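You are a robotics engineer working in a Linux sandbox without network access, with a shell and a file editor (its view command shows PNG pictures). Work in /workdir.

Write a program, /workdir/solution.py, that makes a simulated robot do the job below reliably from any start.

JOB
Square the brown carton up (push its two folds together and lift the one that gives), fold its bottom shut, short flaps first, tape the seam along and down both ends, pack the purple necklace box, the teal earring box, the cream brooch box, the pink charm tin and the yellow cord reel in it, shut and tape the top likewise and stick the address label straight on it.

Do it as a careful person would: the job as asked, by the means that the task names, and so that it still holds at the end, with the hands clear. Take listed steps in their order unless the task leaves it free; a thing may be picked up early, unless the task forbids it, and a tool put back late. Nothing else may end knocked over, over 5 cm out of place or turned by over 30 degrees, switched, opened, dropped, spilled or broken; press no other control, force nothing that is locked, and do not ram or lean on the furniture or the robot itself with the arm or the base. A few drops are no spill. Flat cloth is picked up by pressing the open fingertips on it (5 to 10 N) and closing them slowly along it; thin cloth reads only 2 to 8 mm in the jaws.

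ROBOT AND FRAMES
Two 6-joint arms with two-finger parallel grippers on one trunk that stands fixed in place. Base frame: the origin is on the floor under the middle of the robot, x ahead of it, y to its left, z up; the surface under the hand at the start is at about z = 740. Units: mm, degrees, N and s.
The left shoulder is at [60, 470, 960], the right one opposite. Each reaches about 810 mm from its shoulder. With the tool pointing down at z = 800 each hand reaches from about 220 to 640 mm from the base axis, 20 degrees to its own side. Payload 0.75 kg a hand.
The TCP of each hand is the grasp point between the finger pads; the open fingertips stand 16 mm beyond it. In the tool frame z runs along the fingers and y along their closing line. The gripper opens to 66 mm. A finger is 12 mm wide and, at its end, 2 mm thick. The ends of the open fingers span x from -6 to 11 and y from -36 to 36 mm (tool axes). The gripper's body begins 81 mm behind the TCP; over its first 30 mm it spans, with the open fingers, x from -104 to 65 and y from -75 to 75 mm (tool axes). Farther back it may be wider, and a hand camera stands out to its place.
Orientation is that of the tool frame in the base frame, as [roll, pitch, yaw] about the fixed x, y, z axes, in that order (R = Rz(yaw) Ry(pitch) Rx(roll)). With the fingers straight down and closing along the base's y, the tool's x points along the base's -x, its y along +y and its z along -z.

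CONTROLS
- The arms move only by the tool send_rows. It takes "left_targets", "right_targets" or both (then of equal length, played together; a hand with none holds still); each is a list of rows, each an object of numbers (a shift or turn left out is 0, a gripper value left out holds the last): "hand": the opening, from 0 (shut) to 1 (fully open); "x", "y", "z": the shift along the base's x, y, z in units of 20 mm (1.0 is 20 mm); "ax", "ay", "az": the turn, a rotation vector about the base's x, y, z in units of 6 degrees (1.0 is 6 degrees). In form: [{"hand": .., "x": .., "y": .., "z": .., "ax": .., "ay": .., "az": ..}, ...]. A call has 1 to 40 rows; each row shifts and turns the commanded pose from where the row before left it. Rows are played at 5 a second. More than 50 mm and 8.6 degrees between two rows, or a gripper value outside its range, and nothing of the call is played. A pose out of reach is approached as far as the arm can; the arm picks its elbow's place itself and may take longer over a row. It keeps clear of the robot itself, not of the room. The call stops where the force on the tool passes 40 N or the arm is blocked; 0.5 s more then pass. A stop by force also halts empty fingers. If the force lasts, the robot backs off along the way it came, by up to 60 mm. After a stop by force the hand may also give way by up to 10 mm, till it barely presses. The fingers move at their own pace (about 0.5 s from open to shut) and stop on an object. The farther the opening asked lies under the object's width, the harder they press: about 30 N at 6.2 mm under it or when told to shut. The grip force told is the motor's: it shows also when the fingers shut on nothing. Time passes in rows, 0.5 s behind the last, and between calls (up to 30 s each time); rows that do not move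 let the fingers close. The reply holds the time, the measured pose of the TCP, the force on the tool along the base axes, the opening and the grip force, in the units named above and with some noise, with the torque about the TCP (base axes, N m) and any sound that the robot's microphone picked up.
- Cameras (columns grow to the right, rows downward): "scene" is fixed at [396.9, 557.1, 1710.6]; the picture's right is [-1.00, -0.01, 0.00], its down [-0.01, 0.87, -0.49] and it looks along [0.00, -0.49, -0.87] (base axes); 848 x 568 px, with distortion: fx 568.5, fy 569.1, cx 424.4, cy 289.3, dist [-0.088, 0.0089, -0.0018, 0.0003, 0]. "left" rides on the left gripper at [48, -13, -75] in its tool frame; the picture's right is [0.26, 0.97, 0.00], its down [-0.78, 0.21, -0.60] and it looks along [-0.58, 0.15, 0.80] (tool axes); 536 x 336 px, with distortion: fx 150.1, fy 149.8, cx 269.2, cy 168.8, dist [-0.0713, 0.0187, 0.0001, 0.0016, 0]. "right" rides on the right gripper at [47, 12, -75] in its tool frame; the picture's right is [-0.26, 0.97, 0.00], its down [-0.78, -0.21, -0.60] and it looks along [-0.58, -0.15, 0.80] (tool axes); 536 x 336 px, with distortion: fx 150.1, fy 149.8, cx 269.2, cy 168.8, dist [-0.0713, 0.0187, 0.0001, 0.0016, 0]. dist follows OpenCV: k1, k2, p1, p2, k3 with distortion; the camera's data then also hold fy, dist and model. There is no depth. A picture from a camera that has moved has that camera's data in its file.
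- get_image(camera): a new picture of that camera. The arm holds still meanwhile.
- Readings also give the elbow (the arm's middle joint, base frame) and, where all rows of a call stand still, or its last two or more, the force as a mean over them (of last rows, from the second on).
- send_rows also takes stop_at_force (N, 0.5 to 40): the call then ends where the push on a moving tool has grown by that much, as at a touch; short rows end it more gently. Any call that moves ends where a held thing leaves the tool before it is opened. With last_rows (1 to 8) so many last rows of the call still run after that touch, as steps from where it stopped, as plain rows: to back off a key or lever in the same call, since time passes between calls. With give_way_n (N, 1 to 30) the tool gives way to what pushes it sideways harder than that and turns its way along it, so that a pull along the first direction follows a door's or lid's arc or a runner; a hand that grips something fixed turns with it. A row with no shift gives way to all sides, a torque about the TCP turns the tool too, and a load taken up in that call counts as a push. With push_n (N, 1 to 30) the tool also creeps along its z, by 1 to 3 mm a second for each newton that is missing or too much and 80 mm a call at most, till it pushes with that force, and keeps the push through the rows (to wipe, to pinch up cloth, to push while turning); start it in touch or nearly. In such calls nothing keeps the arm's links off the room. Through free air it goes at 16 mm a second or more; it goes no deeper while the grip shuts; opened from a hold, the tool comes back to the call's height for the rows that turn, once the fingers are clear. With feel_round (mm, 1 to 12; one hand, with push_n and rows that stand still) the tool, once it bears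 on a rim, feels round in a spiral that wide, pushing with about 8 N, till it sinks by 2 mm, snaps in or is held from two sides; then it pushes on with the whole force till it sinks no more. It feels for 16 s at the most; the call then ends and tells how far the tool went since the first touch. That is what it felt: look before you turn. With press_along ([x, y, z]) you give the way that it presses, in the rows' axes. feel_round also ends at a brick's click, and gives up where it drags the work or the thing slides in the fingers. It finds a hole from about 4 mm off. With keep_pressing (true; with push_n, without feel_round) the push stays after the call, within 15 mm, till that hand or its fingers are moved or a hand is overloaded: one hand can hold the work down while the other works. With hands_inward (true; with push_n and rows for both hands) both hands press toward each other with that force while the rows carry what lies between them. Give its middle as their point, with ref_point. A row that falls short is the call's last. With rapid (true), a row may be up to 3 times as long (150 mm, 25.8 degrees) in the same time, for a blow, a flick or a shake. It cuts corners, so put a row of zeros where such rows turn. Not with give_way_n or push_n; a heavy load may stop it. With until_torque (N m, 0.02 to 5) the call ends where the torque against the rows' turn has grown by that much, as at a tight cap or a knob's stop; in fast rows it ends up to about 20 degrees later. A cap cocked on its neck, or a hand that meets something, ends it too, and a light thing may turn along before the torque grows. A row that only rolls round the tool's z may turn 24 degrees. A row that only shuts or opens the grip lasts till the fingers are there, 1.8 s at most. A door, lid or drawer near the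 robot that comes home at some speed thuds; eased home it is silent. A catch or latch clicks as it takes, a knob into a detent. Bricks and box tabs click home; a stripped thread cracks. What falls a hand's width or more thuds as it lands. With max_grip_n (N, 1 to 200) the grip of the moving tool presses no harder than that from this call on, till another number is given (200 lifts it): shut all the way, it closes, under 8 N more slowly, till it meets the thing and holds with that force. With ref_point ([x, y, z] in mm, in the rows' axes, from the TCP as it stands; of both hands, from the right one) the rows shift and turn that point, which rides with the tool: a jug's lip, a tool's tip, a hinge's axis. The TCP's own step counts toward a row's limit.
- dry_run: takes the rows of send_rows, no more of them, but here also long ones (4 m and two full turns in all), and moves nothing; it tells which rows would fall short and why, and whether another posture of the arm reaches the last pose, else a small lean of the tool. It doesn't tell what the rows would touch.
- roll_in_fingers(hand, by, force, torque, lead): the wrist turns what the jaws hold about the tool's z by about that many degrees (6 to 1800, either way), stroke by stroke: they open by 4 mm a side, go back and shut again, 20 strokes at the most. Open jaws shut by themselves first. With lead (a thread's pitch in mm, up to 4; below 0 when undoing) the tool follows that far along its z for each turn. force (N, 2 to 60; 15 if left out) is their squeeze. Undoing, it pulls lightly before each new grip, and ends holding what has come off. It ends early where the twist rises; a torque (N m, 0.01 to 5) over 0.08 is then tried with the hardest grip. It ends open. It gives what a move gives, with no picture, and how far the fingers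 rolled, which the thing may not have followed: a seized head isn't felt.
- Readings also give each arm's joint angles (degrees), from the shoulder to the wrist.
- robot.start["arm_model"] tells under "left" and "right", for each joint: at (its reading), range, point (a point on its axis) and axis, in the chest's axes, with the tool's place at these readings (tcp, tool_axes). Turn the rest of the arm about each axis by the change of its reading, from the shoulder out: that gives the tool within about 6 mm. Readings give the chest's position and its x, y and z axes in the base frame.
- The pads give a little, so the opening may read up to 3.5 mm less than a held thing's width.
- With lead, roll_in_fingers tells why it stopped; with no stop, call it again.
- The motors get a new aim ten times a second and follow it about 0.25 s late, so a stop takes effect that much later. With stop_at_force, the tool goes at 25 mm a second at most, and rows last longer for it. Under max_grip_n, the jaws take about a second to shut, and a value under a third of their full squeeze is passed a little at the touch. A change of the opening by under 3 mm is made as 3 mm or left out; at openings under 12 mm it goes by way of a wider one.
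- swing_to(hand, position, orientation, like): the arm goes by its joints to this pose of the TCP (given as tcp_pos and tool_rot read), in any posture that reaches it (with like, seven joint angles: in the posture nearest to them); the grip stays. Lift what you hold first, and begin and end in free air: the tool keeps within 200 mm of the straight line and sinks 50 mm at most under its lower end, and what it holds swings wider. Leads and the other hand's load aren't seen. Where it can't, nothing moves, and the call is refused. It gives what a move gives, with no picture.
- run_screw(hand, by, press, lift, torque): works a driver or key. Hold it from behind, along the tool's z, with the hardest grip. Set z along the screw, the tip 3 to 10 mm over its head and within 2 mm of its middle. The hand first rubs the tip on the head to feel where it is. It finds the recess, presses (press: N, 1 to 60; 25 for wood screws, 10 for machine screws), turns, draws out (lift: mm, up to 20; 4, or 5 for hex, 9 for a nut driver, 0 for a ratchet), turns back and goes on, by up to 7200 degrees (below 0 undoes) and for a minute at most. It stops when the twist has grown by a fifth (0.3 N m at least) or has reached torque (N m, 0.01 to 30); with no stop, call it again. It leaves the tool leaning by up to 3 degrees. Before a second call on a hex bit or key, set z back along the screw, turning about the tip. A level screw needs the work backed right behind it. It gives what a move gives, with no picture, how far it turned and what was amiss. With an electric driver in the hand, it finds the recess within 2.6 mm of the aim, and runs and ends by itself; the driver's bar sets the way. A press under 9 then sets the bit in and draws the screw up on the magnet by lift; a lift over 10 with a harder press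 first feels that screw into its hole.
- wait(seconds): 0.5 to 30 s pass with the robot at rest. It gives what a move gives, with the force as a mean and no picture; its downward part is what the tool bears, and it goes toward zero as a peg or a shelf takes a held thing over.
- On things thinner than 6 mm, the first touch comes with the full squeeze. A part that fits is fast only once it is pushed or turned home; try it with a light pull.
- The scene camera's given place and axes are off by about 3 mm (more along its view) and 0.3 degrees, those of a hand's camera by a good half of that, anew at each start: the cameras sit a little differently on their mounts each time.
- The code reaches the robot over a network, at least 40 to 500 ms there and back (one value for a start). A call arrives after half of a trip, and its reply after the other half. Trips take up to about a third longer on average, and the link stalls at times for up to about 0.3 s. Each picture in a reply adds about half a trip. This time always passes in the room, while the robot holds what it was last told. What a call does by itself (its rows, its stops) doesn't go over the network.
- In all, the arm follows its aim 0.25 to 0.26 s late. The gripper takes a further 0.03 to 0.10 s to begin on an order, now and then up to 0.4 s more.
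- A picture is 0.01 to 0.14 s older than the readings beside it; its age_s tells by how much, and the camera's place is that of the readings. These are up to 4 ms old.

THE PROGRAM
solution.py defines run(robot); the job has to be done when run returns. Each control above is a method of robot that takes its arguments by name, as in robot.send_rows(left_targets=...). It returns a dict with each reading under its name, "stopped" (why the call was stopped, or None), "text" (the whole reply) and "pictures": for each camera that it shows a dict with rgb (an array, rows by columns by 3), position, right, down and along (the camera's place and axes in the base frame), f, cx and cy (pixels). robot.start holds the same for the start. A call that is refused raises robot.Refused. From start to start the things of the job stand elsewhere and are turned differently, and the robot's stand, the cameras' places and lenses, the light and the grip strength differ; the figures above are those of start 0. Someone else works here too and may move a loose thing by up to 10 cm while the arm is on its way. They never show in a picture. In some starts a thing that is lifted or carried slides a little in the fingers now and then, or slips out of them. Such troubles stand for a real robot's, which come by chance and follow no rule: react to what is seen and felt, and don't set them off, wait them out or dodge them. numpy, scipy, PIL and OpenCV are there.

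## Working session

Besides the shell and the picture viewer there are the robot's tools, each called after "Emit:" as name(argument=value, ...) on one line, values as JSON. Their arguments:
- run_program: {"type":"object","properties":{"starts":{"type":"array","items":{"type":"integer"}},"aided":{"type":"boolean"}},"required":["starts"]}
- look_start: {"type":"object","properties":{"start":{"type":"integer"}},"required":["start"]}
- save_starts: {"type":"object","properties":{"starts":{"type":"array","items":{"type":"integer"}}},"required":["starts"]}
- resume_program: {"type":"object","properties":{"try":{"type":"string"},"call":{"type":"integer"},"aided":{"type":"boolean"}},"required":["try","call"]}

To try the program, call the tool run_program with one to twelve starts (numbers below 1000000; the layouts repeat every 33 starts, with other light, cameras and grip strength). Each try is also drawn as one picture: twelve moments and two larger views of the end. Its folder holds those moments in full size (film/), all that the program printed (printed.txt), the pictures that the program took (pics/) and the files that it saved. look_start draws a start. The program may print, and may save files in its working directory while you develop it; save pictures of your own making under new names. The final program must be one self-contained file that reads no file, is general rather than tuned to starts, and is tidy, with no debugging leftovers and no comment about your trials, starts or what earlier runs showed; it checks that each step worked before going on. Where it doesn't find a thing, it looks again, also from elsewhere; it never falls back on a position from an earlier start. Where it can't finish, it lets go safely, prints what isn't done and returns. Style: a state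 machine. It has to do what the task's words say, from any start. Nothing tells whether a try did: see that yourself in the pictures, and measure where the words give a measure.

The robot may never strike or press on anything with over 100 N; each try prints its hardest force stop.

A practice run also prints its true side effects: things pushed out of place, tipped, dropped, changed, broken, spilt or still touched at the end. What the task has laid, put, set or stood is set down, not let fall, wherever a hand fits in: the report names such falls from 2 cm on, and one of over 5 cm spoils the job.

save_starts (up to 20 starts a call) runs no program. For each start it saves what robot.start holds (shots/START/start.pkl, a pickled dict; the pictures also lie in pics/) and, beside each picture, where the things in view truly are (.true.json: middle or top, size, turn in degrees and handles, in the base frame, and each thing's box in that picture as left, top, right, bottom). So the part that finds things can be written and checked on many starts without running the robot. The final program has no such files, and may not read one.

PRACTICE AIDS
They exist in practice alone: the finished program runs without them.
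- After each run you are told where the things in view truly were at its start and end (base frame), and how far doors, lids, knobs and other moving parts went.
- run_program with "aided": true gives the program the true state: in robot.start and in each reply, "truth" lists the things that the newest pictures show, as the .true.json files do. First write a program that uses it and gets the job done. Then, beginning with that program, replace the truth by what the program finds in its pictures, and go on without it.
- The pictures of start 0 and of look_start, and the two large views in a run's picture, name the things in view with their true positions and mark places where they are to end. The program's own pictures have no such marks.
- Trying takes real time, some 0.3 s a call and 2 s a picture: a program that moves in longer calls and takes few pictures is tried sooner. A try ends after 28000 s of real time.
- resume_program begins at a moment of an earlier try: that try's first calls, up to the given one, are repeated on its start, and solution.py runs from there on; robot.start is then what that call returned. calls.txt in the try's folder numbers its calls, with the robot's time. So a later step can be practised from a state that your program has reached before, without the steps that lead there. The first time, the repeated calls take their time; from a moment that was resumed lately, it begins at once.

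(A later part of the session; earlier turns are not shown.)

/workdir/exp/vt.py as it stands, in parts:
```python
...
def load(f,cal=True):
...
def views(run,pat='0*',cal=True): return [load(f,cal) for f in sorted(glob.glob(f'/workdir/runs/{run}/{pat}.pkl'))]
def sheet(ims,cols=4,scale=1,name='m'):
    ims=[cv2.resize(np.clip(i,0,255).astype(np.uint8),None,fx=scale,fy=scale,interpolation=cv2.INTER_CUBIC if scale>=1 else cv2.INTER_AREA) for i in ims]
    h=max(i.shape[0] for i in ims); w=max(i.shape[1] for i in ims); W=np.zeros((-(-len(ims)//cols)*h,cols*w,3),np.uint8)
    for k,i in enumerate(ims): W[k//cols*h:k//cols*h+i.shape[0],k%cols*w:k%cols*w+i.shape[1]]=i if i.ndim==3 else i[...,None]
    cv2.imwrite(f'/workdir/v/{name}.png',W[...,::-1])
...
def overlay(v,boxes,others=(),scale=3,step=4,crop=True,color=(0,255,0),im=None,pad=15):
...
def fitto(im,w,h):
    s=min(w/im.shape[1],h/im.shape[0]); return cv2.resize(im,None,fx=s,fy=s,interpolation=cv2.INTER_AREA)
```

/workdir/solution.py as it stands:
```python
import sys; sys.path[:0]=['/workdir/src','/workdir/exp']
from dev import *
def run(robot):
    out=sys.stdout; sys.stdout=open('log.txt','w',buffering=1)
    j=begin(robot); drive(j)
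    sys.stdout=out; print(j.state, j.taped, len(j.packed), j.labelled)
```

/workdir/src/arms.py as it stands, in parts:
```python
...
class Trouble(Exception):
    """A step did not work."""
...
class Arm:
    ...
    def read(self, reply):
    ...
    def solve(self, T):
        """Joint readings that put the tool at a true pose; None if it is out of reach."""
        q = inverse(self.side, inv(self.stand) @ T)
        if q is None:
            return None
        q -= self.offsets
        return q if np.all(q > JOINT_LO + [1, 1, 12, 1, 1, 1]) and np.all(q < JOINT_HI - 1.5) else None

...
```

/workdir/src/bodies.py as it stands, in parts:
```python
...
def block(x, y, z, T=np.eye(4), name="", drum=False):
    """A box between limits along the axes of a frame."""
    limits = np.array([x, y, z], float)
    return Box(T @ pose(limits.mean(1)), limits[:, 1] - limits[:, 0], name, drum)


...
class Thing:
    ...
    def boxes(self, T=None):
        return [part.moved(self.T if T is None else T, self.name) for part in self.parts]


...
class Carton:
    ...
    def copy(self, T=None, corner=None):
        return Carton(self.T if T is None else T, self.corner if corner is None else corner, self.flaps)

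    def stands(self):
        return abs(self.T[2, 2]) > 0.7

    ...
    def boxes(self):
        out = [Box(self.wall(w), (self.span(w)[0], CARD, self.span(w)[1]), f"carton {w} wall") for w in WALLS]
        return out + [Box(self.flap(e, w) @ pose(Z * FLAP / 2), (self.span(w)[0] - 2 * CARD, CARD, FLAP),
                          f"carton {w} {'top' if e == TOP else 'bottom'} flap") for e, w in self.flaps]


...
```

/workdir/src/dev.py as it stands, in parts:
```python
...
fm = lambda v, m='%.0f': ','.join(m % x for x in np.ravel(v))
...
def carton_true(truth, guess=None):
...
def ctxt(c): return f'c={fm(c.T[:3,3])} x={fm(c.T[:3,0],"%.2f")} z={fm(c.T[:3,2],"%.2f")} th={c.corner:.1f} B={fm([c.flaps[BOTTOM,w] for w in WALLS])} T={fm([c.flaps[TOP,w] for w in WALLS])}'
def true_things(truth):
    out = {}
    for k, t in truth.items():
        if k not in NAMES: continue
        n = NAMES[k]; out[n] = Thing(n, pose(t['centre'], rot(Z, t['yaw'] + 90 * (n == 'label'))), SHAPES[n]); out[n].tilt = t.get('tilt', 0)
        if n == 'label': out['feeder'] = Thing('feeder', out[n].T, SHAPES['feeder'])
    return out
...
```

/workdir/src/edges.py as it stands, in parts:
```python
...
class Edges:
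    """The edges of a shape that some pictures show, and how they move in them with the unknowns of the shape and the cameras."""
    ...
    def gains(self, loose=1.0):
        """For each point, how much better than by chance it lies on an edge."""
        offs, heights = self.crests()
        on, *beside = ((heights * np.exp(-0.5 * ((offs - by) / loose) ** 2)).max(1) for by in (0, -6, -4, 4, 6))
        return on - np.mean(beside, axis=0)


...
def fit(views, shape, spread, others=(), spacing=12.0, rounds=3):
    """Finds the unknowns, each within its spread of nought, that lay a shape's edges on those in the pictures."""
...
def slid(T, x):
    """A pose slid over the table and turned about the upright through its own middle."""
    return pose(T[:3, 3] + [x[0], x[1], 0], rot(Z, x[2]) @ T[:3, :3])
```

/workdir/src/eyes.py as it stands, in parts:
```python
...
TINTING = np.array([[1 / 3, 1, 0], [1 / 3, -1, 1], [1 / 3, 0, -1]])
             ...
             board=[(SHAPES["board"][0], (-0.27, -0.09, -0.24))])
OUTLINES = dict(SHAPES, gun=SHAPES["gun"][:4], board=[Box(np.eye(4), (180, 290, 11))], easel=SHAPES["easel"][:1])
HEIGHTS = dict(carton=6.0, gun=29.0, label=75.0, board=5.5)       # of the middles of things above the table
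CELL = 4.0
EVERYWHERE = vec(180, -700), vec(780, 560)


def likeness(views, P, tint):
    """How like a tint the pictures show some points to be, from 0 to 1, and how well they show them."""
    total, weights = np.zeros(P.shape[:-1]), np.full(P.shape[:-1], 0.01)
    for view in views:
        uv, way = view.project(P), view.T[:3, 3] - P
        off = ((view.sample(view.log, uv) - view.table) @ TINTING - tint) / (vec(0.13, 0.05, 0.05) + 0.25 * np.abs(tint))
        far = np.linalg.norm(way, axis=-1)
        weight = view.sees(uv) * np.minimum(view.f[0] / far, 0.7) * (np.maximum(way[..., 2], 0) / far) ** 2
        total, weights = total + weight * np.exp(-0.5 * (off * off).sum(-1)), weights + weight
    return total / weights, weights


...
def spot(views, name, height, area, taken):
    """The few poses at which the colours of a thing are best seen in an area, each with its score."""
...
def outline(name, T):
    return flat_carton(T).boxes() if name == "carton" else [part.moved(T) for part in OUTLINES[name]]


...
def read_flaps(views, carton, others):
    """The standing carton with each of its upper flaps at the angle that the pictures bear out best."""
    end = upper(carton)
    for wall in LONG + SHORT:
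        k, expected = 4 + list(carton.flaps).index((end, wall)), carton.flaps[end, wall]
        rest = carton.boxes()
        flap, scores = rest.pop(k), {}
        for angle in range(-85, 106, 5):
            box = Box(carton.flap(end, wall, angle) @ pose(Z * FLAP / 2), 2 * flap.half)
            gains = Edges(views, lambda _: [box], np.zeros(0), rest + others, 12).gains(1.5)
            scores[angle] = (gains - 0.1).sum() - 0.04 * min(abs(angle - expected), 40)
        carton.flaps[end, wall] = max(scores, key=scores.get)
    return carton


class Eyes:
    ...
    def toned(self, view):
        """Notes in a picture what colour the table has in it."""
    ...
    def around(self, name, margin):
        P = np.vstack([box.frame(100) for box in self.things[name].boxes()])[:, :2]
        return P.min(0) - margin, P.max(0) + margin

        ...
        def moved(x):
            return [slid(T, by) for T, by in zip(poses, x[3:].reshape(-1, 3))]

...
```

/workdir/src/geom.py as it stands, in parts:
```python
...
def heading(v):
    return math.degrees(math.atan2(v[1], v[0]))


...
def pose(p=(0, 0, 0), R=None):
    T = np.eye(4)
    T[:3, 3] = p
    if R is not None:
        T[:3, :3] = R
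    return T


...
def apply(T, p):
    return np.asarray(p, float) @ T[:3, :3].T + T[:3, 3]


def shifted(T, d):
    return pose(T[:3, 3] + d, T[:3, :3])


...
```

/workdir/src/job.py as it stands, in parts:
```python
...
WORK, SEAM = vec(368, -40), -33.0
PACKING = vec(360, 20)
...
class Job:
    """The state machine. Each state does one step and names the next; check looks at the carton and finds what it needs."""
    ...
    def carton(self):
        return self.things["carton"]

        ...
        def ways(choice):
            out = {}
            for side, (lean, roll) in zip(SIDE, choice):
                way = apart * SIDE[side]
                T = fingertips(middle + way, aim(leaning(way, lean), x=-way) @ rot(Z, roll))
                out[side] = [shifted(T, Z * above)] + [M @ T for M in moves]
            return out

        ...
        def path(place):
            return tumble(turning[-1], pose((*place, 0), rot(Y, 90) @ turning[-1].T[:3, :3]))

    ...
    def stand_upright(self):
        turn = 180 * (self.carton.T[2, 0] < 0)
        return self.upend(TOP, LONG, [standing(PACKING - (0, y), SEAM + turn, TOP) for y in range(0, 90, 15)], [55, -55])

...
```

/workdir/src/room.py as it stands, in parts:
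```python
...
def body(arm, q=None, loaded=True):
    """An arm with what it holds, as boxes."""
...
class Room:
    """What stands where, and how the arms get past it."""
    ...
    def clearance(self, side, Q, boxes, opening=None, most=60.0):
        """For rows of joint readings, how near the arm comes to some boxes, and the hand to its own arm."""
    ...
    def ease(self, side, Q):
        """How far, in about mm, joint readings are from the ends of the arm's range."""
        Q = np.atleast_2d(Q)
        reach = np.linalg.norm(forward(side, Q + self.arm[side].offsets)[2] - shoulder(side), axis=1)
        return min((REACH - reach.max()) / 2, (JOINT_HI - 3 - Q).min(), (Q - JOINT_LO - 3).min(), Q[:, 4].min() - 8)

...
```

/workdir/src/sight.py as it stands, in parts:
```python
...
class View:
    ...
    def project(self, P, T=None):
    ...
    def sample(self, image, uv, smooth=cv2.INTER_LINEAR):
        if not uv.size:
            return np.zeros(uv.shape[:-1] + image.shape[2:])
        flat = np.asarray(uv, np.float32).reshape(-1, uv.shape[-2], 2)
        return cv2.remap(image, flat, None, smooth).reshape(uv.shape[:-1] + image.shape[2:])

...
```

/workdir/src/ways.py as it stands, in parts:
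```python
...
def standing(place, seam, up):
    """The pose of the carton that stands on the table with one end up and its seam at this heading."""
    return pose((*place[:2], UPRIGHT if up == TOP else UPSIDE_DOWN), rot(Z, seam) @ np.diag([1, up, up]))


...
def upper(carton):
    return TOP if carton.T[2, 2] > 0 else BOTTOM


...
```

View /workdir/v/m.png

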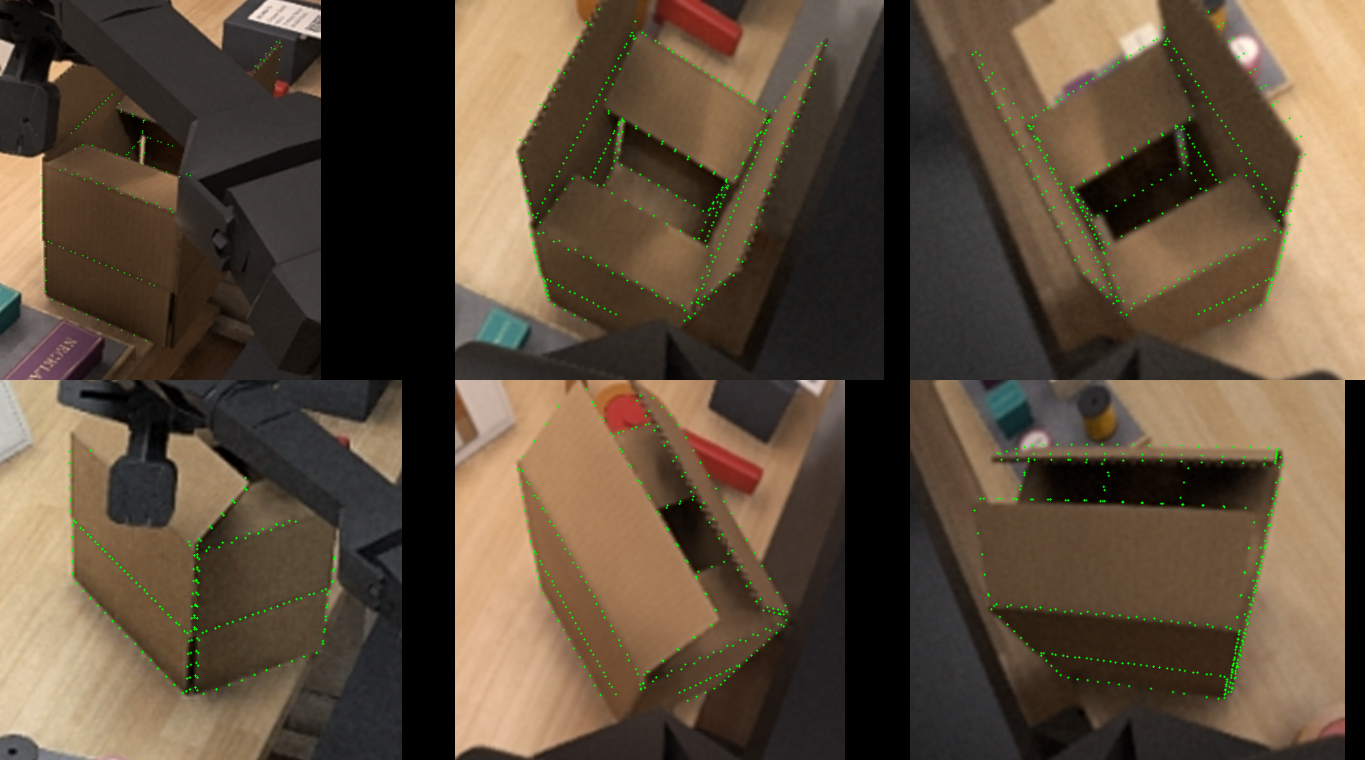

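```bash
cd /workdir/exp; ls ../runs/092_start2/03[5-8]*.png | xargs -n1 basename | tr '\n' ' '; cat > k2.py <<'E'
from vt import *
ims=[]
for run,pat in (('092_start2','036*'),('092_start2','037*'),('092_start2','038[012]*')):
    for v in views(run,pat):
        c=v.d['things']['carton']; t=carton_true(v.truth,c); t.T=v.d['G']@t.T
        print(v.name,ctxt(c),'\n   ',ctxt(t), fm(v.d['arm']['left'].at[:3,3]), fm(v.d['arm']['right'].at[:3,3]))
        ims.append(fitto(overlay(v,c.boxes(),step=14,scale=3,pad=25),480,380))
sheet(ims,3)
E
python3 k2.py
```

```text
0357s_check.png 0358l_check.png 0359r_check.png 0364s_stand_upright.png 0365l_stand_upright.png 0366r_stand_upright.png 0380s_recover.png 0381l_recover.png 0382r_recover.png 0387s_check.png 0388l_check.png 0389r_check.png 0364s_stand_upright c=459,2,856 x=-0.00,-0.06,1.00 z=-1.00,0.02,0.00 th=86.5 B=90,89,90,-2 T=0,0,0,0 
    c=459,2,853 x=0.00,-0.05,1.00 z=-1.00,0.01,0.00 th=87.4 B=90,89,90,-2 T=1,-0,1,0 310,86,822 306,-76,927
0365l_stand_upright c=459,2,856 x=-0.00,-0.06,1.00 z=-1.00,0.02,0.00 th=86.5 B=90,89,90,-2 T=0,0,0,0 
    c=459,2,853 x=0.00,-0.05,1.00 z=-1.00,0.01,0.00 th=87.4 B=90,94,90,-2 T=1,-0,1,0 310,86,822 306,-76,927
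0366r_stand_upright c=459,2,856 x=-0.00,-0.06,1.00 z=-1.00,0.02,0.00 th=86.5 B=90,89,90,-2 T=0,0,0,0 
    c=459,2,853 x=-0.00,-0.05,1.00 z=-1.00,0.01,0.00 th=87.4 B=90,89,90,-2 T=1,-0,1,0 310,86,822 306,-76,927
0380s_recover c=459,2,856 x=-0.00,-0.06,1.00 z=-1.00,0.02,0.00 th=86.5 B=90,89,90,-2 T=0,0,0,0 
    c=460,4,854 x=-0.00,-0.05,1.00 z=-1.00,0.03,-0.00 th=87.4 B=90,94,90,-2 T=1,-0,1,0 272,88,879 288,-74,976
0381l_recover c=459,2,856 x=-0.00,-0.06,1.00 z=-1.00,0.02,0.00 th=86.5 B=90,89,90,-2 T=0,0,0,0 
    c=460,4,854 x=-0.00,-0.05,1.00 z=-1.00,0.03,-0.00 th=87.4 B=90,94,90,-2 T=1,-0,1,0 272,88,879 288,-74,976
0382r_recover c=459,2,856 x=-0.00,-0.06,1.00 z=-1.00,0.02,0.00 th=86.5 B=90,89,90,-2 T=0,0,0,0 
    c=460,4,854 x=-0.00,-0.05,1.00 z=-1.00,0.03,-0.00 th=87.4 B=90,94,90,-2 T=1,-0,1,0 272,88,879 288,-74,976
```

View /workdir/v/m.png

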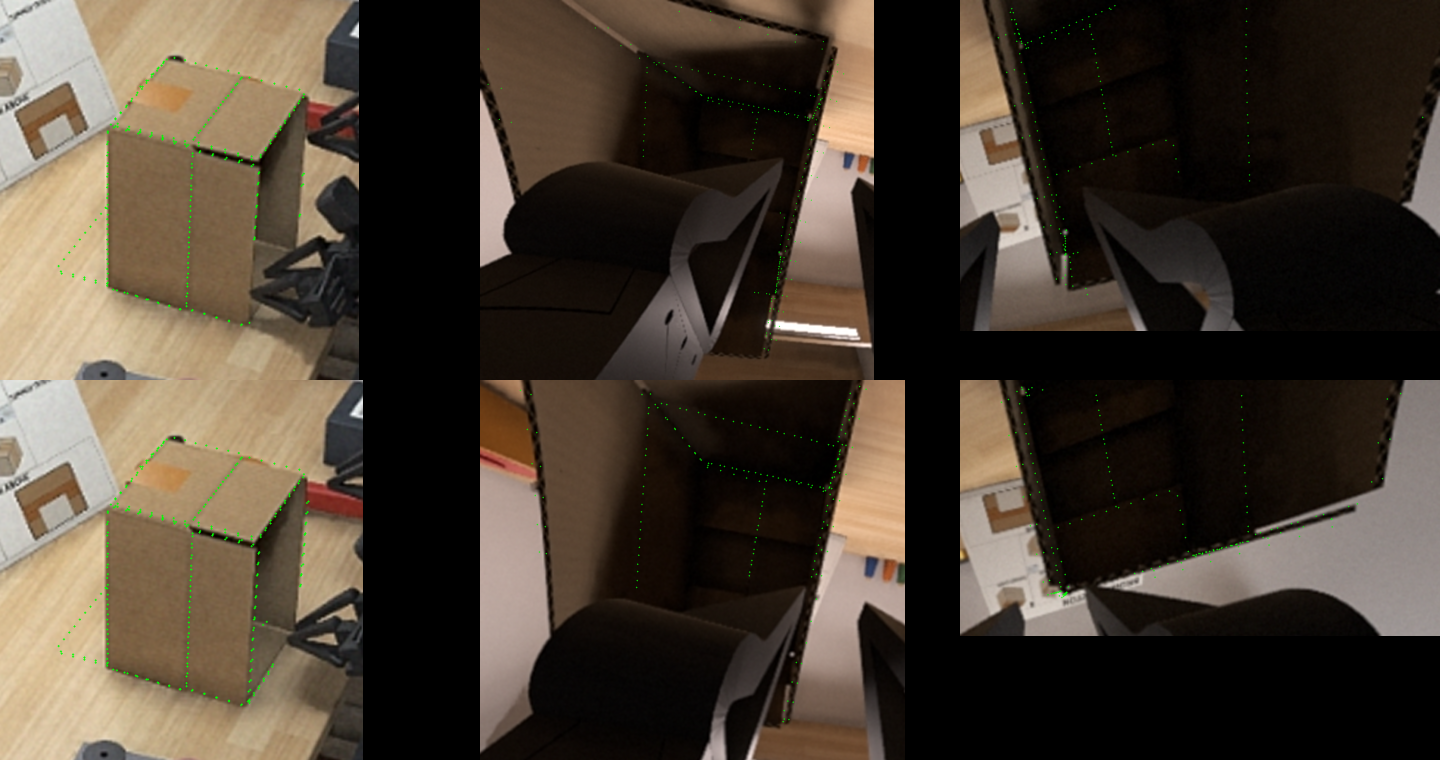

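```bash
cd /workdir/exp; sed -n '360,373p' ../runs/092_start2/calls.txt | tr '\n' ';'; cat >> vt.py <<'E'
def state(run,call):
    t=float([l.split()[1] for l in open(f'/workdir/runs/{run}/calls.txt') if l.split()[0]==str(call)][0])
    lo=os.path.getmtime(f'/workdir/runs/{run}/solution.py')-6000
    fs=[f for f in glob.glob('/workdir/states/*.pkl') if abs(float(os.path.basename(f).split('_')[0])-t)<0.5]
    js=[j for j in (pickle.load(open(f,'rb')) for f in sorted(fs,key=os.path.getmtime)) if j.hands.n==call]
    return js[-1]
def why(room,ways,but=(),opening=None):
    out={}
    runs={s:[room.arm[s].solve(T) for T in w] for s,w in ways.items()}
    for s,run in runs.items():
        if any(q is None for q in run): out['reach '+s]=[i for i,q in enumerate(run) if q is None]; continue
        Q=np.array(run); e=[room.ease(s,q) for q in Q]; out['ease '+s[0]]=(round(min(e)),int(np.argmin(e)))
        base=room.clearance(s,Q,[],opening); out['self '+s[0]]=(round(base.min()),int(base.argmin()))
        for b in room.boxes(but):
            c=room.clearance(s,Q,[b],opening); c[c>=base]=99; k=b.name+' '+s[0]
            if c.min()<out.get(k,(20,))[0]: out[k]=(round(c.min()),int(c.argmin()))
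    if len(runs)==2 and not any(k.startswith('reach') for k in out):
        c=[room.clearance('left',a,body(room.arm['right'],b),opening)[0]/2 for a,b in zip(runs['left'],runs['right'])]; out['arms']=(round(min(c)),int(np.argmin(c)))
    return {k:v for k,v in out.items() if k.startswith('reach') or v[0]<16}
E
cat > k3.py <<'E'
from vt import *
j=state('092_start2',360); print(j.state)
seen=[]
def rate(s,ways,but=(),opening=None):
    r=s.room.rate(ways,but,opening); print(round(r,1),why(s.room,ways,but,opening), fm(s.arm['left'].solve(ways['left'][1])) if r>-100 else ''); seen.append(r)
    if len(seen)>8: sys.exit()
    return r
Job.rate=rate
j.stand_upright()
E
python3 k3.py
```

```text
360 677.3 s send_rows;361 687.2 s send_rows;362 694.2 s send_rows;363 695.2 s wait;364 695.3 s get_image;365 695.5 s get_image;366 695.6 s get_image;367 702.8 s send_rows;368 703.6 s send_rows;369 704.4 s send_rows;370 706.0 s send_rows;371 706.8 s send_rows;372 708.8 s send_rows;373 710.4 s send_rows;Traceback (most recent call last):
  File "/workdir/exp/k3.py", line 2, in <module>
    j=state('092_start2',360); print(j.state)
  File "/workdir/exp/vt.py", line 40, in state
    js=[j for j in (pickle.load(open(f,'rb')) for f in sorted(fs,key=os.path.getmtime)) if j.hands.n==call]
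                   ^^^^^^^^^^^^^^^^^^^^^^^^^^^^^^^^^^^^^^^^^^^^^^^^^^^^^^^^^^^^^^^^^^^^
  File "/workdir/exp/vt.py", line 40, in <genexpr>
    js=[j for j in (pickle.load(open(f,'rb')) for f in sorted(fs,key=os.path.getmtime)) if j.hands.n==call]
                    ~~~~~~~~~~~^^^^^^^^^^^^^^
AttributeError: Can't get attribute 'TrueEyes' on <module 'dev' from '/workdir/src/dev.py'>
```

```bash
cd /workdir/exp; find ../states -name '*.pkl' -mmin +70 -delete; python3 k3.py
```

```text
stand_upright
-1000.0 {'reach left': [6, 7, 8, 9, 10, 11], 'ease r': (11, 11)} 
-1.2 {'ease l': (-1, 8), 'ease r': (12, 11), 'arms': (12, 8)} 74,40,106,-84,54,135
-1000.0 {'reach left': [6, 7, 8, 9, 10, 11], 'ease r': (11, 11)} 
-1000.0 {'reach left': [8, 9], 'ease r': (12, 11)} 
-1000.0 {'reach left': [7, 8, 9, 10, 11], 'ease r': (11, 11), 'platform r': (4, 0)} 
4.9 {'ease l': (8, 8), 'platform l': (5, 1), 'ease r': (12, 11)} 75,44,106,-90,61,142
-1000.0 {'reach left': [6, 7, 8, 9, 10, 11]} 
-1000.0 {'reach left': [8, 9]} 
-1000.0 {'reach left': [6, 7, 8, 9, 10, 11]} 
```

```bash
cd /workdir; for s in 2 3 4 5; do echo == $s; grep "{l:\|square:" runs/092_start$s/log.txt | cut -c1-100 | head -$((s==3?22:14)); done; grep -n "def forward" -A22 src/geom.py | head -40
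```

```text
== 2
    [76] {l:444.5,158.6,745.7 r:335.8,-215.4,744.9}
    [77] {l:445.2,157.7,745.6 r:336.7,-213.2,746.0}
    [78] {l:445.8,157.1,745.4 r:337.3,-210.7,746.9}
    [79] {l:446.9,155.7,745.4 r:337.9,-206.6,748.3}
    [80] {l:448.5,151.2,745.4 r:338.6,-200.4,751.0}
    [83] pinched {l:745.4 r:743.1} {l:416.9,126.8,745.6 r:332.5,-190.0,769.4}
square: a hand has slipped off its fold
    [128] {l:443.5,148.9,745.7 r:313.0,-217.7,745.6}
    [129] {l:445.2,147.4,745.4 r:314.3,-214.8,746.7}
    [130] {l:445.5,146.9,745.4 r:314.7,-212.7,745.7}
    [131] {l:446.8,145.2,745.3 r:316.1,-211.0,745.7}
    [132] {l:446.6,140.0,745.2 r:316.3,-206.4,746.9}
    [135] pinched {l:745.4 r:742.4} {l:432.8,139.6,745.7 r:307.8,-206.7,758.1}
== 3
    [76] {l:422.5,220.2,745.8 r:349.9,-161.8,747.1}
    [77] {l:422.8,219.9,745.8 r:352.8,-159.7,748.9}
    [78] {l:423.6,218.8,746.0 r:352.9,-156.2,750.2}
    [79] {l:425.0,217.9,745.9 r:353.5,-154.6,747.4}
square: stopped in row 3 (left hand): the force on the tool passed its limit at 40 N
    [114] {l:421.8,223.5,746.0 r:354.2,-160.6,749.4}
    [115] {l:421.8,223.5,746.0 r:352.5,-157.9,747.0}
    [116] {l:421.9,223.3,746.0 r:354.7,-155.2,747.8}
    [117] {l:422.3,222.8,746.1 r:354.6,-152.8,748.0}
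square: stopped in row 4 (left hand): the force on the tool passed its limit at 40 N
    [153] {l:422.2,224.6,745.7 r:350.4,-155.3,748.1}
    [154] {l:422.3,224.5,745.6 r:350.9,-153.6,749.2}
    [155] {l:423.5,223.9,745.6 r:351.3,-150.7,748.4}
square: stopped in row 3 (left hand): the force on the tool passed its limit at 40 N
    [186] {l:421.3,227.1,745.9 r:353.9,-153.7,748.8}
    [187] {l:421.3,227.1,745.9 r:353.8,-151.6,749.5}
    [188] {l:421.5,227.0,746.0 r:354.2,-149.0,750.0}
square: stopped in row 3 (left hand): the force on the tool passed its limit at 40 N
    [236] {l:415.2,224.8,746.0 r:353.0,-157.4,749.7}
    [237] {l:415.8,224.2,745.8 r:354.3,-155.8,749.4}
    [238] {l:416.3,223.8,745.9 r:354.0,-153.2,748.4}
    [239] {l:417.6,222.5,745.8 r:354.9,-150.4,748.2}
== 4
    [93] {l:446.6,76.0,744.8 r:328.4,-291.7,744.4}
    [94] {l:448.4,73.9,745.1 r:328.9,-288.3,745.3}
    [95] {l:449.0,72.3,745.1 r:330.4,-286.4,745.9}
    [96] {l:449.5,71.5,745.0 r:331.9,-284.5,745.0}
    [97] {l:448.6,68.1,745.3 r:332.6,-281.8,744.5}
    [100] pinched {l:744.8 r:741.6} {l:440.7,68.6,745.9 r:323.0,-279.5,758.2}
== 5
    [64] {l:499.4,220.6,743.9 r:477.1,-165.6,747.0}
    [65] {l:500.4,219.9,744.0 r:476.8,-162.4,747.5}
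    [66] {l:502.3,217.8,744.3 r:476.8,-159.9,748.7}
    [67] {l:502.7,217.2,744.4 r:476.2,-158.6,746.8}
    [68] {l:502.8,214.6,744.3 r:474.7,-155.3,747.5}
    [71] pinched {l:743.8 r:744.6} {l:492.7,212.9,744.8 r:466.8,-155.9,760.0}
134:def forward(side, q):
135-    """Tool pose, elbow and wrist for six joint angles, or for many rows of them."""
136-    m = -SIDE[side]
137-    R = turns(2, m * q[..., 0]) @ turns(1, q[..., 1])
138-    elbow = shoulder(side) + R @ vec(60, 0, 300)
139-    R = R @ turns(1, q[..., 2] - 90)
140-    wrist = elbow + FORE * R[..., 0]
141-    R = R @ turns(0, m * q[..., 3]) @ turns(1, q[..., 4]) @ turns(0, m * q[..., 5])
142-    T = np.zeros(q.shape[:-1] + (4, 4))
143-    T[..., :3, :3], T[..., :3, 3], T[..., 3, 3] = R @ TOOL_AT_ZERO, wrist + HAND * R[..., 0], 1
144-    return T, elbow, wrist
145-
146-
147-def inverse(side, T):
148-    """Joint angles for a tool pose, with the elbow up and the wrist bent forward; None if out of reach."""
149-    m = -SIDE[side]
150-    w = T[:3, 3] - HAND * T[:3, 2] - shoulder(side)
151-    d = np.linalg.norm(w)
152-    if not 60 < d < UPPER + FORE:
153-        return None
154-    yaw = heading(w)
155-    lift = math.degrees(math.acos((UPPER ** 2 + d * d - FORE ** 2) / (2 * UPPER * d)))
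156-    inner = math.degrees(math.acos((UPPER ** 2 + FORE ** 2 - d * d) / (2 * UPPER * FORE)))
```

```bash
cd /workdir/exp; cat > k2.py <<'E'
from vt import *
from eyes import *
ims=[]
for run,pat in (('092_start5','048[4589]*'),('092_start0','047[23]*'),('092_start0','048[56]*'),('092_start3','061[89]*')):
    for v in views(run,pat):
        t=true_things(v.truth).get('charm tin') or v.d['things']['charm tin']
        ims.append(fitto(overlay(v,[b.moved(v.d['G']) for b in t.boxes()],step=14,scale=6,pad=15),280,280))
sheet(ims,5)
E
python3 k2.py
```

```text
(no output)
```

View /workdir/v/m.png

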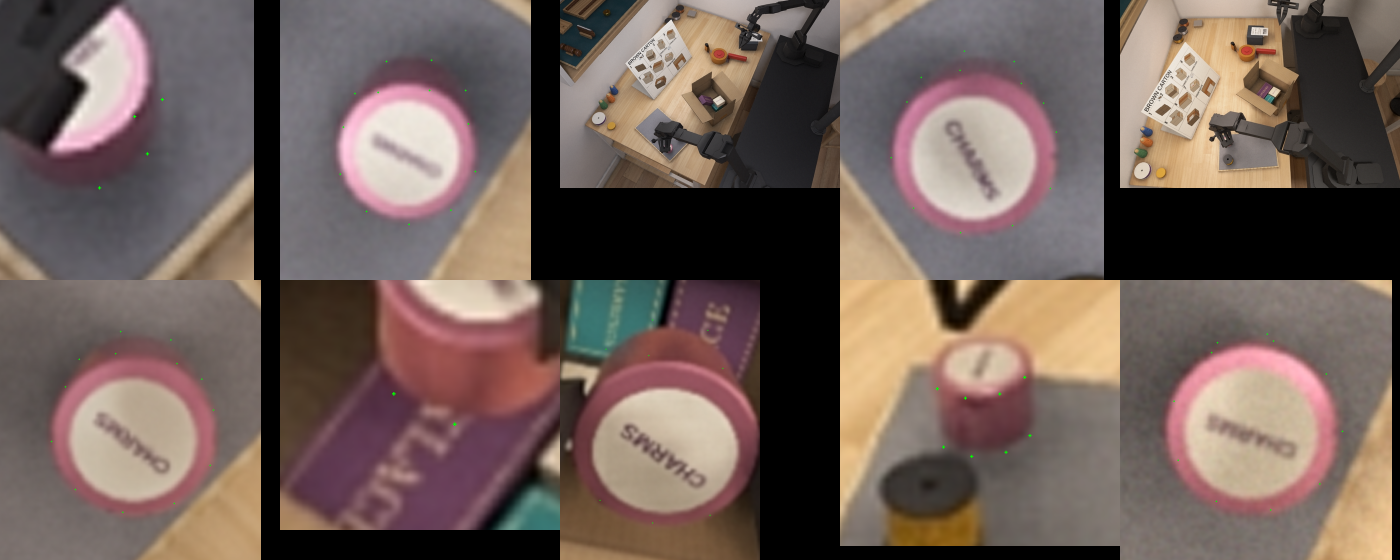

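```bash
cd /workdir/exp; cat >> vt.py <<'E'
class Off(Eyes):
    """Eyes on saved pictures"""
    def __init__(s,vs):
        import types
        d=vs[-1].d; s.arm=d['arm']; s.room=Room(s.arm); s.things=s.room.things=d['things']; s.tables={}; s.vs=vs; s.notes=[]; s.G=d.get('G',np.eye(4))
        s.truth={}; [s.truth.update(v.truth) for v in vs]
        for v in vs: s.toned(v)
    def look(s,*c): return s.vs
    def note(s,*a): s.notes.append(a)
def groups(run,pat):
    fs=sorted(glob.glob(f'/workdir/runs/{run}/{pat}.pkl')); out=[]
    for f in fs:
        n=int(os.path.basename(f)[:4])
        if out and n==out[-1][-1][0]+1: out[-1].append((n,f))
        else: out.append([(n,f)])
    return [[f for _,f in g] for g in out]
E
cat > k4.py <<'E'
from vt import *
import eyes
for run in ('092_start0','092_start3','092_start5'):
  for g in groups(run,'*take_goods'):
    if len(g)!=2: continue
    e=Off([load(f) for f in g]); T=true_things(e.truth); p=e.arm['left'].at[:3,3]
    name=min([n for n in GOODS if n in T],key=lambda n:np.linalg.norm(T[n].T[:3,3]-p)); t=e.G@T[name].T; e.things[name].T=t
    others=e.others(name); row=[]
    for P,c in spot(e.vs,name,t[2,3],e.around(name,130),[b for b in others if b.name!='board']):
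        s=fit(e.vs,lambda x:outline(name,slid(P,x)),(12,12,10),others,10); row.append('%.0f:%.2f*%.2f'%(gap(slid(P,s.x),t)[0],c,s.share))
    s=fit(e.vs,lambda x:outline(name,slid(t,x)),(12,12,10),others,10)
    w=max(fit(e.vs,lambda x:outline(name,slid(shifted(t,t[:3,:3]@d),x)),(12,12,10),others,10).share for d in (X*30,-X*30,Y*30,-Y*30))
    v=e.vs[1]; P=apply(t,[(x,y,SHAPES[name][0].half[2]) for x in (-12,-6,6,12) for y in (-12,12)]); tint=np.median((v.sample(v.log,v.project(P))-v.table)@TINTING,0)
    print(run[-2:],g[0].split('/')[-1][:4],name[:6],'z%.0f'%p[2],'true %.2f wrong %.2f'%(s.share,w),fm(tint,'%.2f'),*row)
E
python3 k4.py
```

```text
t0 0370 neckla z913 true 0.19 wrong 0.20 -0.50,0.21,-0.48 1:0.63*0.19
t0 0374 neckla z842 true 0.17 wrong 0.13 -0.57,0.24,-0.48 3:0.51*0.17
t0 0403 earrin z916 true 0.18 wrong 0.15 -0.36,-0.68,-0.23 1:0.78*0.18
t0 0407 earrin z845 true 0.19 wrong 0.12 -0.51,-0.71,-0.22 2:0.57*0.20
t0 0435 brooch z915 true 0.36 wrong 0.21 0.16,-0.11,-0.16 1:0.73*0.35
t0 0439 brooch z843 true 0.45 wrong 0.15 0.12,-0.09,-0.14 1:0.55*0.45
t0 0468 charm  z918 true 0.28 wrong 0.05 0.22,-0.13,-0.22 1:0.71*0.28
t0 0472 charm  z848 true 0.14 wrong 0.10 0.05,-0.07,-0.15 1:0.24*0.14
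t0 0502 cord r z918 true 0.30 wrong 0.10 -0.71,-0.07,-0.21 172:0.51*0.05 1:0.46*0.29
t0 0506 cord r z848 true 0.38 wrong 0.06 -1.20,-0.08,-0.21 150:0.31*0.04 21:0.27*0.04 25:0.24*0.06
t3 0510 neckla z913 true 0.29 wrong 0.18 -0.52,0.15,-0.52 1:0.54*0.29
t3 0514 neckla z839 true 0.30 wrong 0.21 -0.61,0.16,-0.53 4:0.44*0.30
t3 0546 earrin z920 true 0.32 wrong 0.15 -0.41,-0.71,-0.26 2:0.73*0.32
t3 0550 earrin z848 true 0.32 wrong 0.14 -0.56,-0.73,-0.27 2:0.49*0.32
t3 0582 brooch z914 true 0.34 wrong 0.13 0.16,-0.10,-0.16 1:0.71*0.34
t3 0586 brooch z842 true 0.35 wrong 0.16 0.04,-0.10,-0.17 1:0.50*0.35
t3 0614 charm  z917 true 0.18 wrong 0.13 0.22,-0.09,-0.21 0:0.48*0.18
t3 0618 charm  z847 true 0.23 wrong 0.11 0.06,-0.10,-0.17 2:0.30*0.23
t3 0649 cord r z918 true 0.32 wrong 0.07 -0.86,-0.13,-0.27 1:0.60*0.34
t3 0653 cord r z848 true 0.34 wrong 0.16 -1.14,-0.15,-0.27 25:0.35*0.06 83:0.32*0.07 46:0.28*0.08
t5 0339 brooch z903 true 0.25 wrong 0.13 -5.36,-0.14,-0.22 1:0.61*0.25
t5 0343 neckla z838 true 0.22 wrong 0.21 -0.61,0.17,-0.51 2:0.49*0.22
t5 0359 neckla z907 true 0.30 wrong 0.15 -0.54,0.15,-0.50 1:0.52*0.30
t5 0363 neckla z831 true 0.25 wrong 0.15 -0.53,0.18,-0.51 1:0.48*0.25
t5 0393 earrin z916 true 0.22 wrong 0.11 -0.54,-0.76,-0.25 1:0.59*0.22
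t5 0397 earrin z845 true 0.13 wrong 0.14 -0.60,-0.71,-0.27 16:0.42*0.12
t5 0428 brooch z916 true 0.29 wrong 0.16 0.22,-0.11,-0.15 1:0.78*0.29
t5 0432 brooch z843 true 0.34 wrong 0.16 0.12,-0.10,-0.16 1:0.56*0.34
t5 0484 charm  z919 true 0.16 wrong 0.06 0.16,-0.09,-0.18 0:0.43*0.13
t5 0488 charm  z849 true 0.13 wrong 0.05 0.03,-0.09,-0.18 1:0.19*0.14
```

```bash
cd /workdir/exp; cat > k3.py <<'E'
from vt import *
import job as J
for run,call in (('092_start2',360),('092_start3',470)):
  j=state(run,call); print(j.state); j.carton.flaps[BOTTOM,'right']=95
  last=[None]
  def rate(s,ways,but=(),opening=None):
    last[0]=why(s.room,ways,but,opening); return s.room.rate(ways,but,opening)
  Job.rate=rate
  def bst(choices,rate,enough):
    res=[]
    for g in [standing(PACKING+d,SEAM+dt+180*(j.carton.T[2,0]<0),TOP) for d in ((0,0),(-15,0),(0,20),(0,-20)) for dt in (0,6)]:
      for pitch in (22,26,30,36):
        for st in (-70,-55,-40,-25,25,55):
            r=rate((g,pitch,st)); res.append((round(r,1),fm(g[:2,3]),round(heading(g[:3,0])),pitch,st,last[0]))
    for r in sorted(res,key=lambda r:-r[0])[:8]: print(r)
    raise Trouble('x')
  J.best=bst
  try: j.stand_upright()
  except Trouble: pass
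E
python3 k3.py
```

```text
stand_upright
(18.1, '345,20', -27, 30, -55, {})
(16.7, '360,20', -27, 26, -55, {})
(16.7, '345,20', -33, 26, -55, {})
(16.7, '345,20', -27, 26, -55, {})
(16.7, '360,40', -33, 26, -55, {})
(15.8, '360,40', -33, 30, -55, {})
(14.9, '360,20', -33, 30, -70, {'platform l': (15, 1)})
(14.9, '360,20', -27, 30, -70, {'platform l': (15, 1)})
stand_upright
(6.4, '360,20', -27, 36, -70, {'ease l': (8, 8), 'platform l': (6, 0), 'ease r': (14, 8)})
(6.4, '345,20', -33, 36, -70, {'ease l': (7, 8), 'platform l': (6, 0)})
(6.4, '345,20', -27, 36, -70, {'ease l': (10, 8), 'platform l': (6, 0)})
(6.4, '345,20', -27, 36, -55, {'ease l': (7, 8), 'platform l': (6, 0)})
(6.4, '360,40', -33, 36, -70, {'ease l': (8, 8), 'platform l': (6, 0)})
(6.4, '360,40', -27, 36, -70, {'ease l': (11, 8), 'platform l': (6, 0), 'ease r': (8, 8)})
(6.4, '360,40', -27, 36, -55, {'ease l': (8, 8), 'platform l': (6, 0), 'ease r': (11, 8)})
(4.6, '360,20', -33, 36, -70, {'ease l': (5, 8), 'platform l': (6, 0)})
```

```bash
cd /workdir/src; python3 - <<'E'
import re
def sub(f,a,b,n=1):
    s=open(f).read(); assert s.count(a)>=1,(f,a); assert n!=1 or s.count(a)==1,(f,a,s.count(a)); open(f,'w').write(s.replace(a,b))
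sub('eyes.py','''    for wall in LONG + SHORT:
        k, expected = 4 + list(carton.flaps).index((end, wall)), carton.flaps[end, wall]
        rest = carton.boxes()
        flap, scores = rest.pop(k), {}
        for angle in range(-85, 106, 5):
''','''    for wall in LONG + SHORT:
        if wall in SHORT and max(carton.flaps[end, over] for over in LONG) > 25:
            break
        k, expected = 4 + list(carton.flaps).index((end, wall)), carton.flaps[end, wall]
        rest = carton.boxes()
        flap, scores = rest.pop(k), {}
        rest = [Box(box.T, 2 * box.half + 14) for box in rest]
        for angle in range(-85, 91, 5) if wall in LONG else range(-20, 116, 5):
''')
sub('eyes.py','''        off = ((view.sample(view.log, uv) - view.table) @ TINTING - tint) / (vec(0.13, 0.05, 0.05) + 0.25 * np.abs(tint))
''','''        off = ((view.sample(view.log, uv) - view.table) @ TINTING - tint) / (vec(0.13, 0.05, 0.05) + 0.25 * np.abs(tint))
        off[..., 0] = np.maximum(off[..., 0], off[..., 0] * SHADE)
''')
sub('eyes.py','''CELL = 4.0
''','''CELL = 4.0
SHADE = 0.6                      # a thing may be in shadow, so looking darker counts for less
''')
sub('eyes.py','''easel=SHAPES["easel"][:1])
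''','''easel=SHAPES["easel"][:1])
OUTLINES["charm tin"] = SHAPES["charm tin"] + [block((-19, 19), (-19, 19), (17.5, 18), drum=True)]
''')
E
cd ../exp; cat > k5.py <<'E'
from vt import *
import eyes
for run in sys.argv[1:]:
  for g in groups(run,'*_check'):
    if len(g)!=3: continue
    e=Off([load(f) for f in g]); c=e.things['carton']
    t=carton_true(e.truth,c.copy(inv(e.G)@c.T)); t.T=e.G@t.T; u=upper(t)
    if not t.stands() or min(t.flaps[u,w] for w in LONG)>80: continue
    row=[]
    for prior in (c.flaps,{k:0. for k in c.flaps},{k:(90. if k[1] in SHORT else 45.) if k[0]==u else v for k,v in c.flaps.items()}):
        s=t.copy(shifted(t.T,(1,-1,0))); s.flaps.update({k:v for k,v in prior.items() if k[0]==u})
        s=read_flaps(e.vs,s,e.others('carton')); d=np.array([s.flaps[u,w]-t.flaps[u,w] for w in WALLS])
        if max(t.flaps[u,w] for w in LONG)>25: d[[1,3]]=0
        row.append(fm(d) if np.abs(d).max()>7 else '.')
    if set(row)!={'.'}: print(run[-2:],g[0].split('/')[-1][:4],fm([t.flaps[u,w] for w in WALLS]),*row)
E
time (python3 k5.py 092_start4 092_start2 092_start0 > o1 & python3 k5.py 092_start3 092_start5 > o2; wait); cat o1 o2; python3 k4.py | grep "charm\|cord\|earr"
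```

```text
t4 0220 -1,106,0,106 -24,-0,0,-1 -24,-0,0,-1 -24,-0,0,-1
t4 0250 -1,106,0,106 -24,-1,0,-1 -24,-1,0,-1 -24,-1,0,-1
t4 0280 -1,107,0,107 -24,3,0,-2 -24,3,0,-2 -24,3,0,-2
t2 0240 50,96,50,96 -10,0,-0,0 -10,0,-0,0 -10,0,-0,0
t0 0585 37,95,40,95 . 48,0,-0,0 .
t0 0672 43,94,43,95 . 37,0,-3,0 .
t0 0691 43,94,44,95 . 37,0,1,0 .
t3 0307 -2,96,-2,96 -38,-1,2,-1 -38,-1,2,-1 -38,-1,2,-1
t0 0403 earrin z916 true 0.18 wrong 0.15 -0.36,-0.68,-0.23 1:0.78*0.18
t0 0407 earrin z845 true 0.19 wrong 0.12 -0.51,-0.71,-0.22 2:0.68*0.20
t0 0468 charm  z918 true 0.13 wrong 0.04 0.22,-0.13,-0.22 1:0.66*0.14
t0 0472 charm  z848 true 0.21 wrong 0.06 0.05,-0.07,-0.15 2:0.29*0.21 127:0.14*0.07
t0 0502 cord r z918 true 0.30 wrong 0.10 -0.71,-0.07,-0.21 172:0.51*0.05 1:0.46*0.29
t0 0506 cord r z848 true 0.38 wrong 0.06 -1.20,-0.08,-0.21 20:0.32*0.07 150:0.31*0.04 25:0.25*0.05
t3 0546 earrin z920 true 0.32 wrong 0.15 -0.41,-0.71,-0.26 2:0.75*0.32
t3 0550 earrin z848 true 0.32 wrong 0.14 -0.56,-0.73,-0.27 2:0.63*0.31
t3 0614 charm  z917 true 0.25 wrong 0.12 0.22,-0.09,-0.21 0:0.47*0.25
t3 0618 charm  z847 true 0.23 wrong 0.13 0.06,-0.10,-0.17 2:0.36*0.23
t3 0649 cord r z918 true 0.32 wrong 0.07 -0.86,-0.13,-0.27 1:0.62*0.34
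t3 0653 cord r z848 true 0.34 wrong 0.16 -1.14,-0.15,-0.27 2:0.41*0.34 83:0.32*0.07 43:0.29*0.05
t5 0393 earrin z916 true 0.22 wrong 0.11 -0.54,-0.76,-0.25 1:0.69*0.22
t5 0397 earrin z845 true 0.13 wrong 0.14 -0.60,-0.71,-0.27 16:0.60*0.12
t5 0484 charm  z919 true 0.16 wrong 0.09 0.16,-0.09,-0.18 0:0.43*0.17
t5 0488 charm  z849 true 0.15 wrong 0.05 0.03,-0.09,-0.18 2:0.30*0.16 170:0.19*0.03 168:0.17*0.03
real	0m59.302s
user	1m52.446s
sys	0m0.517s
```

```bash
cd /workdir/exp; cat > k6.py <<'E'
from vt import *
import eyes
for run,pat,wall in (('092_start4','022[012]*','front'),('092_start3','030[789]*','front'),('092_start0','058[567]*','front'),('092_start2','024[012]*','front'),('092_start4','016[234]*','left')):
    e=Off(views(run,pat)); c=e.things['carton']
    t=carton_true(e.truth,c.copy(inv(e.G)@c.T)); t.T=e.G@t.T; u=upper(t); t.T=shifted(t.T,(1,-1,0))
    k=4+list(t.flaps).index((u,wall)); print(run,pat,'true %.0f'%t.flaps[u,wall])
    for grow,loose in ((0,1.5),(14,1.5),(14,2.5)):
        rest=t.boxes(); flap=rest.pop(k); rest=[Box(b.T,2*b.half+grow) for b in rest]; row=[]
        for a in range(-45,116,5):
            box=Box(t.flap(u,wall,a)@pose(Z*FLAP/2),2*flap.half); g=Edges(e.vs,lambda _:[box],np.zeros(0),rest+e.others('carton'),12).gains(loose); row.append((g-0.1).sum())
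        print('  ',grow,loose,' '.join('%d:%.0f'%(a,r) for a,r in zip(range(-45,116,5),row) if r>0.5))
E
python3 k6.py
```

```text
092_start4 022[012]* true -1
   0 1.5 -40:3 -25:5 -5:3 0:5
   14 1.5 -40:6 -25:6 -5:4 0:5
   14 2.5 -40:4 -25:7 -5:6 0:9
092_start3 030[789]* true -2
   0 1.5 -40:11 -25:9 -5:6 0:8 110:1
   14 1.5 -40:10 -25:7 -5:4 0:5
   14 2.5 -40:11 -25:7 -5:6 0:8
092_start0 058[567]* true 37
   0 1.5 -45:10 -25:7 30:1 35:34 40:32 45:17 50:22 55:18 60:14 65:21 70:22 75:8 80:20 85:23 90:19 95:21 100:20 105:19 110:18 115:17
   14 1.5 35:18 40:8 75:4
   14 2.5 30:1 35:18 40:10 50:2 75:4 80:1
092_start2 024[012]* true 50
   0 1.5 -20:4 -15:4 -10:3 -5:1 0:1 5:1 15:2 30:3 35:16 40:24 45:8 50:22 55:1 60:15 65:15 75:9 95:2 100:4 105:4 110:3 115:3
   14 1.5 35:10 40:19 50:10 60:4 65:5
   14 2.5 35:8 40:20 50:12 60:4 65:3 70:1
092_start4 016[234]* true 105
   0 1.5 -30:2 -25:6 -20:4 -15:5 -10:11 -5:14 0:12 5:12 10:13 15:8 20:5 25:3 30:7 35:6 40:3 50:4 60:3 65:2 70:1 75:3 105:24 110:8
   14 1.5 10:1 105:18 110:3
   14 2.5 10:2 105:16 110:5
```

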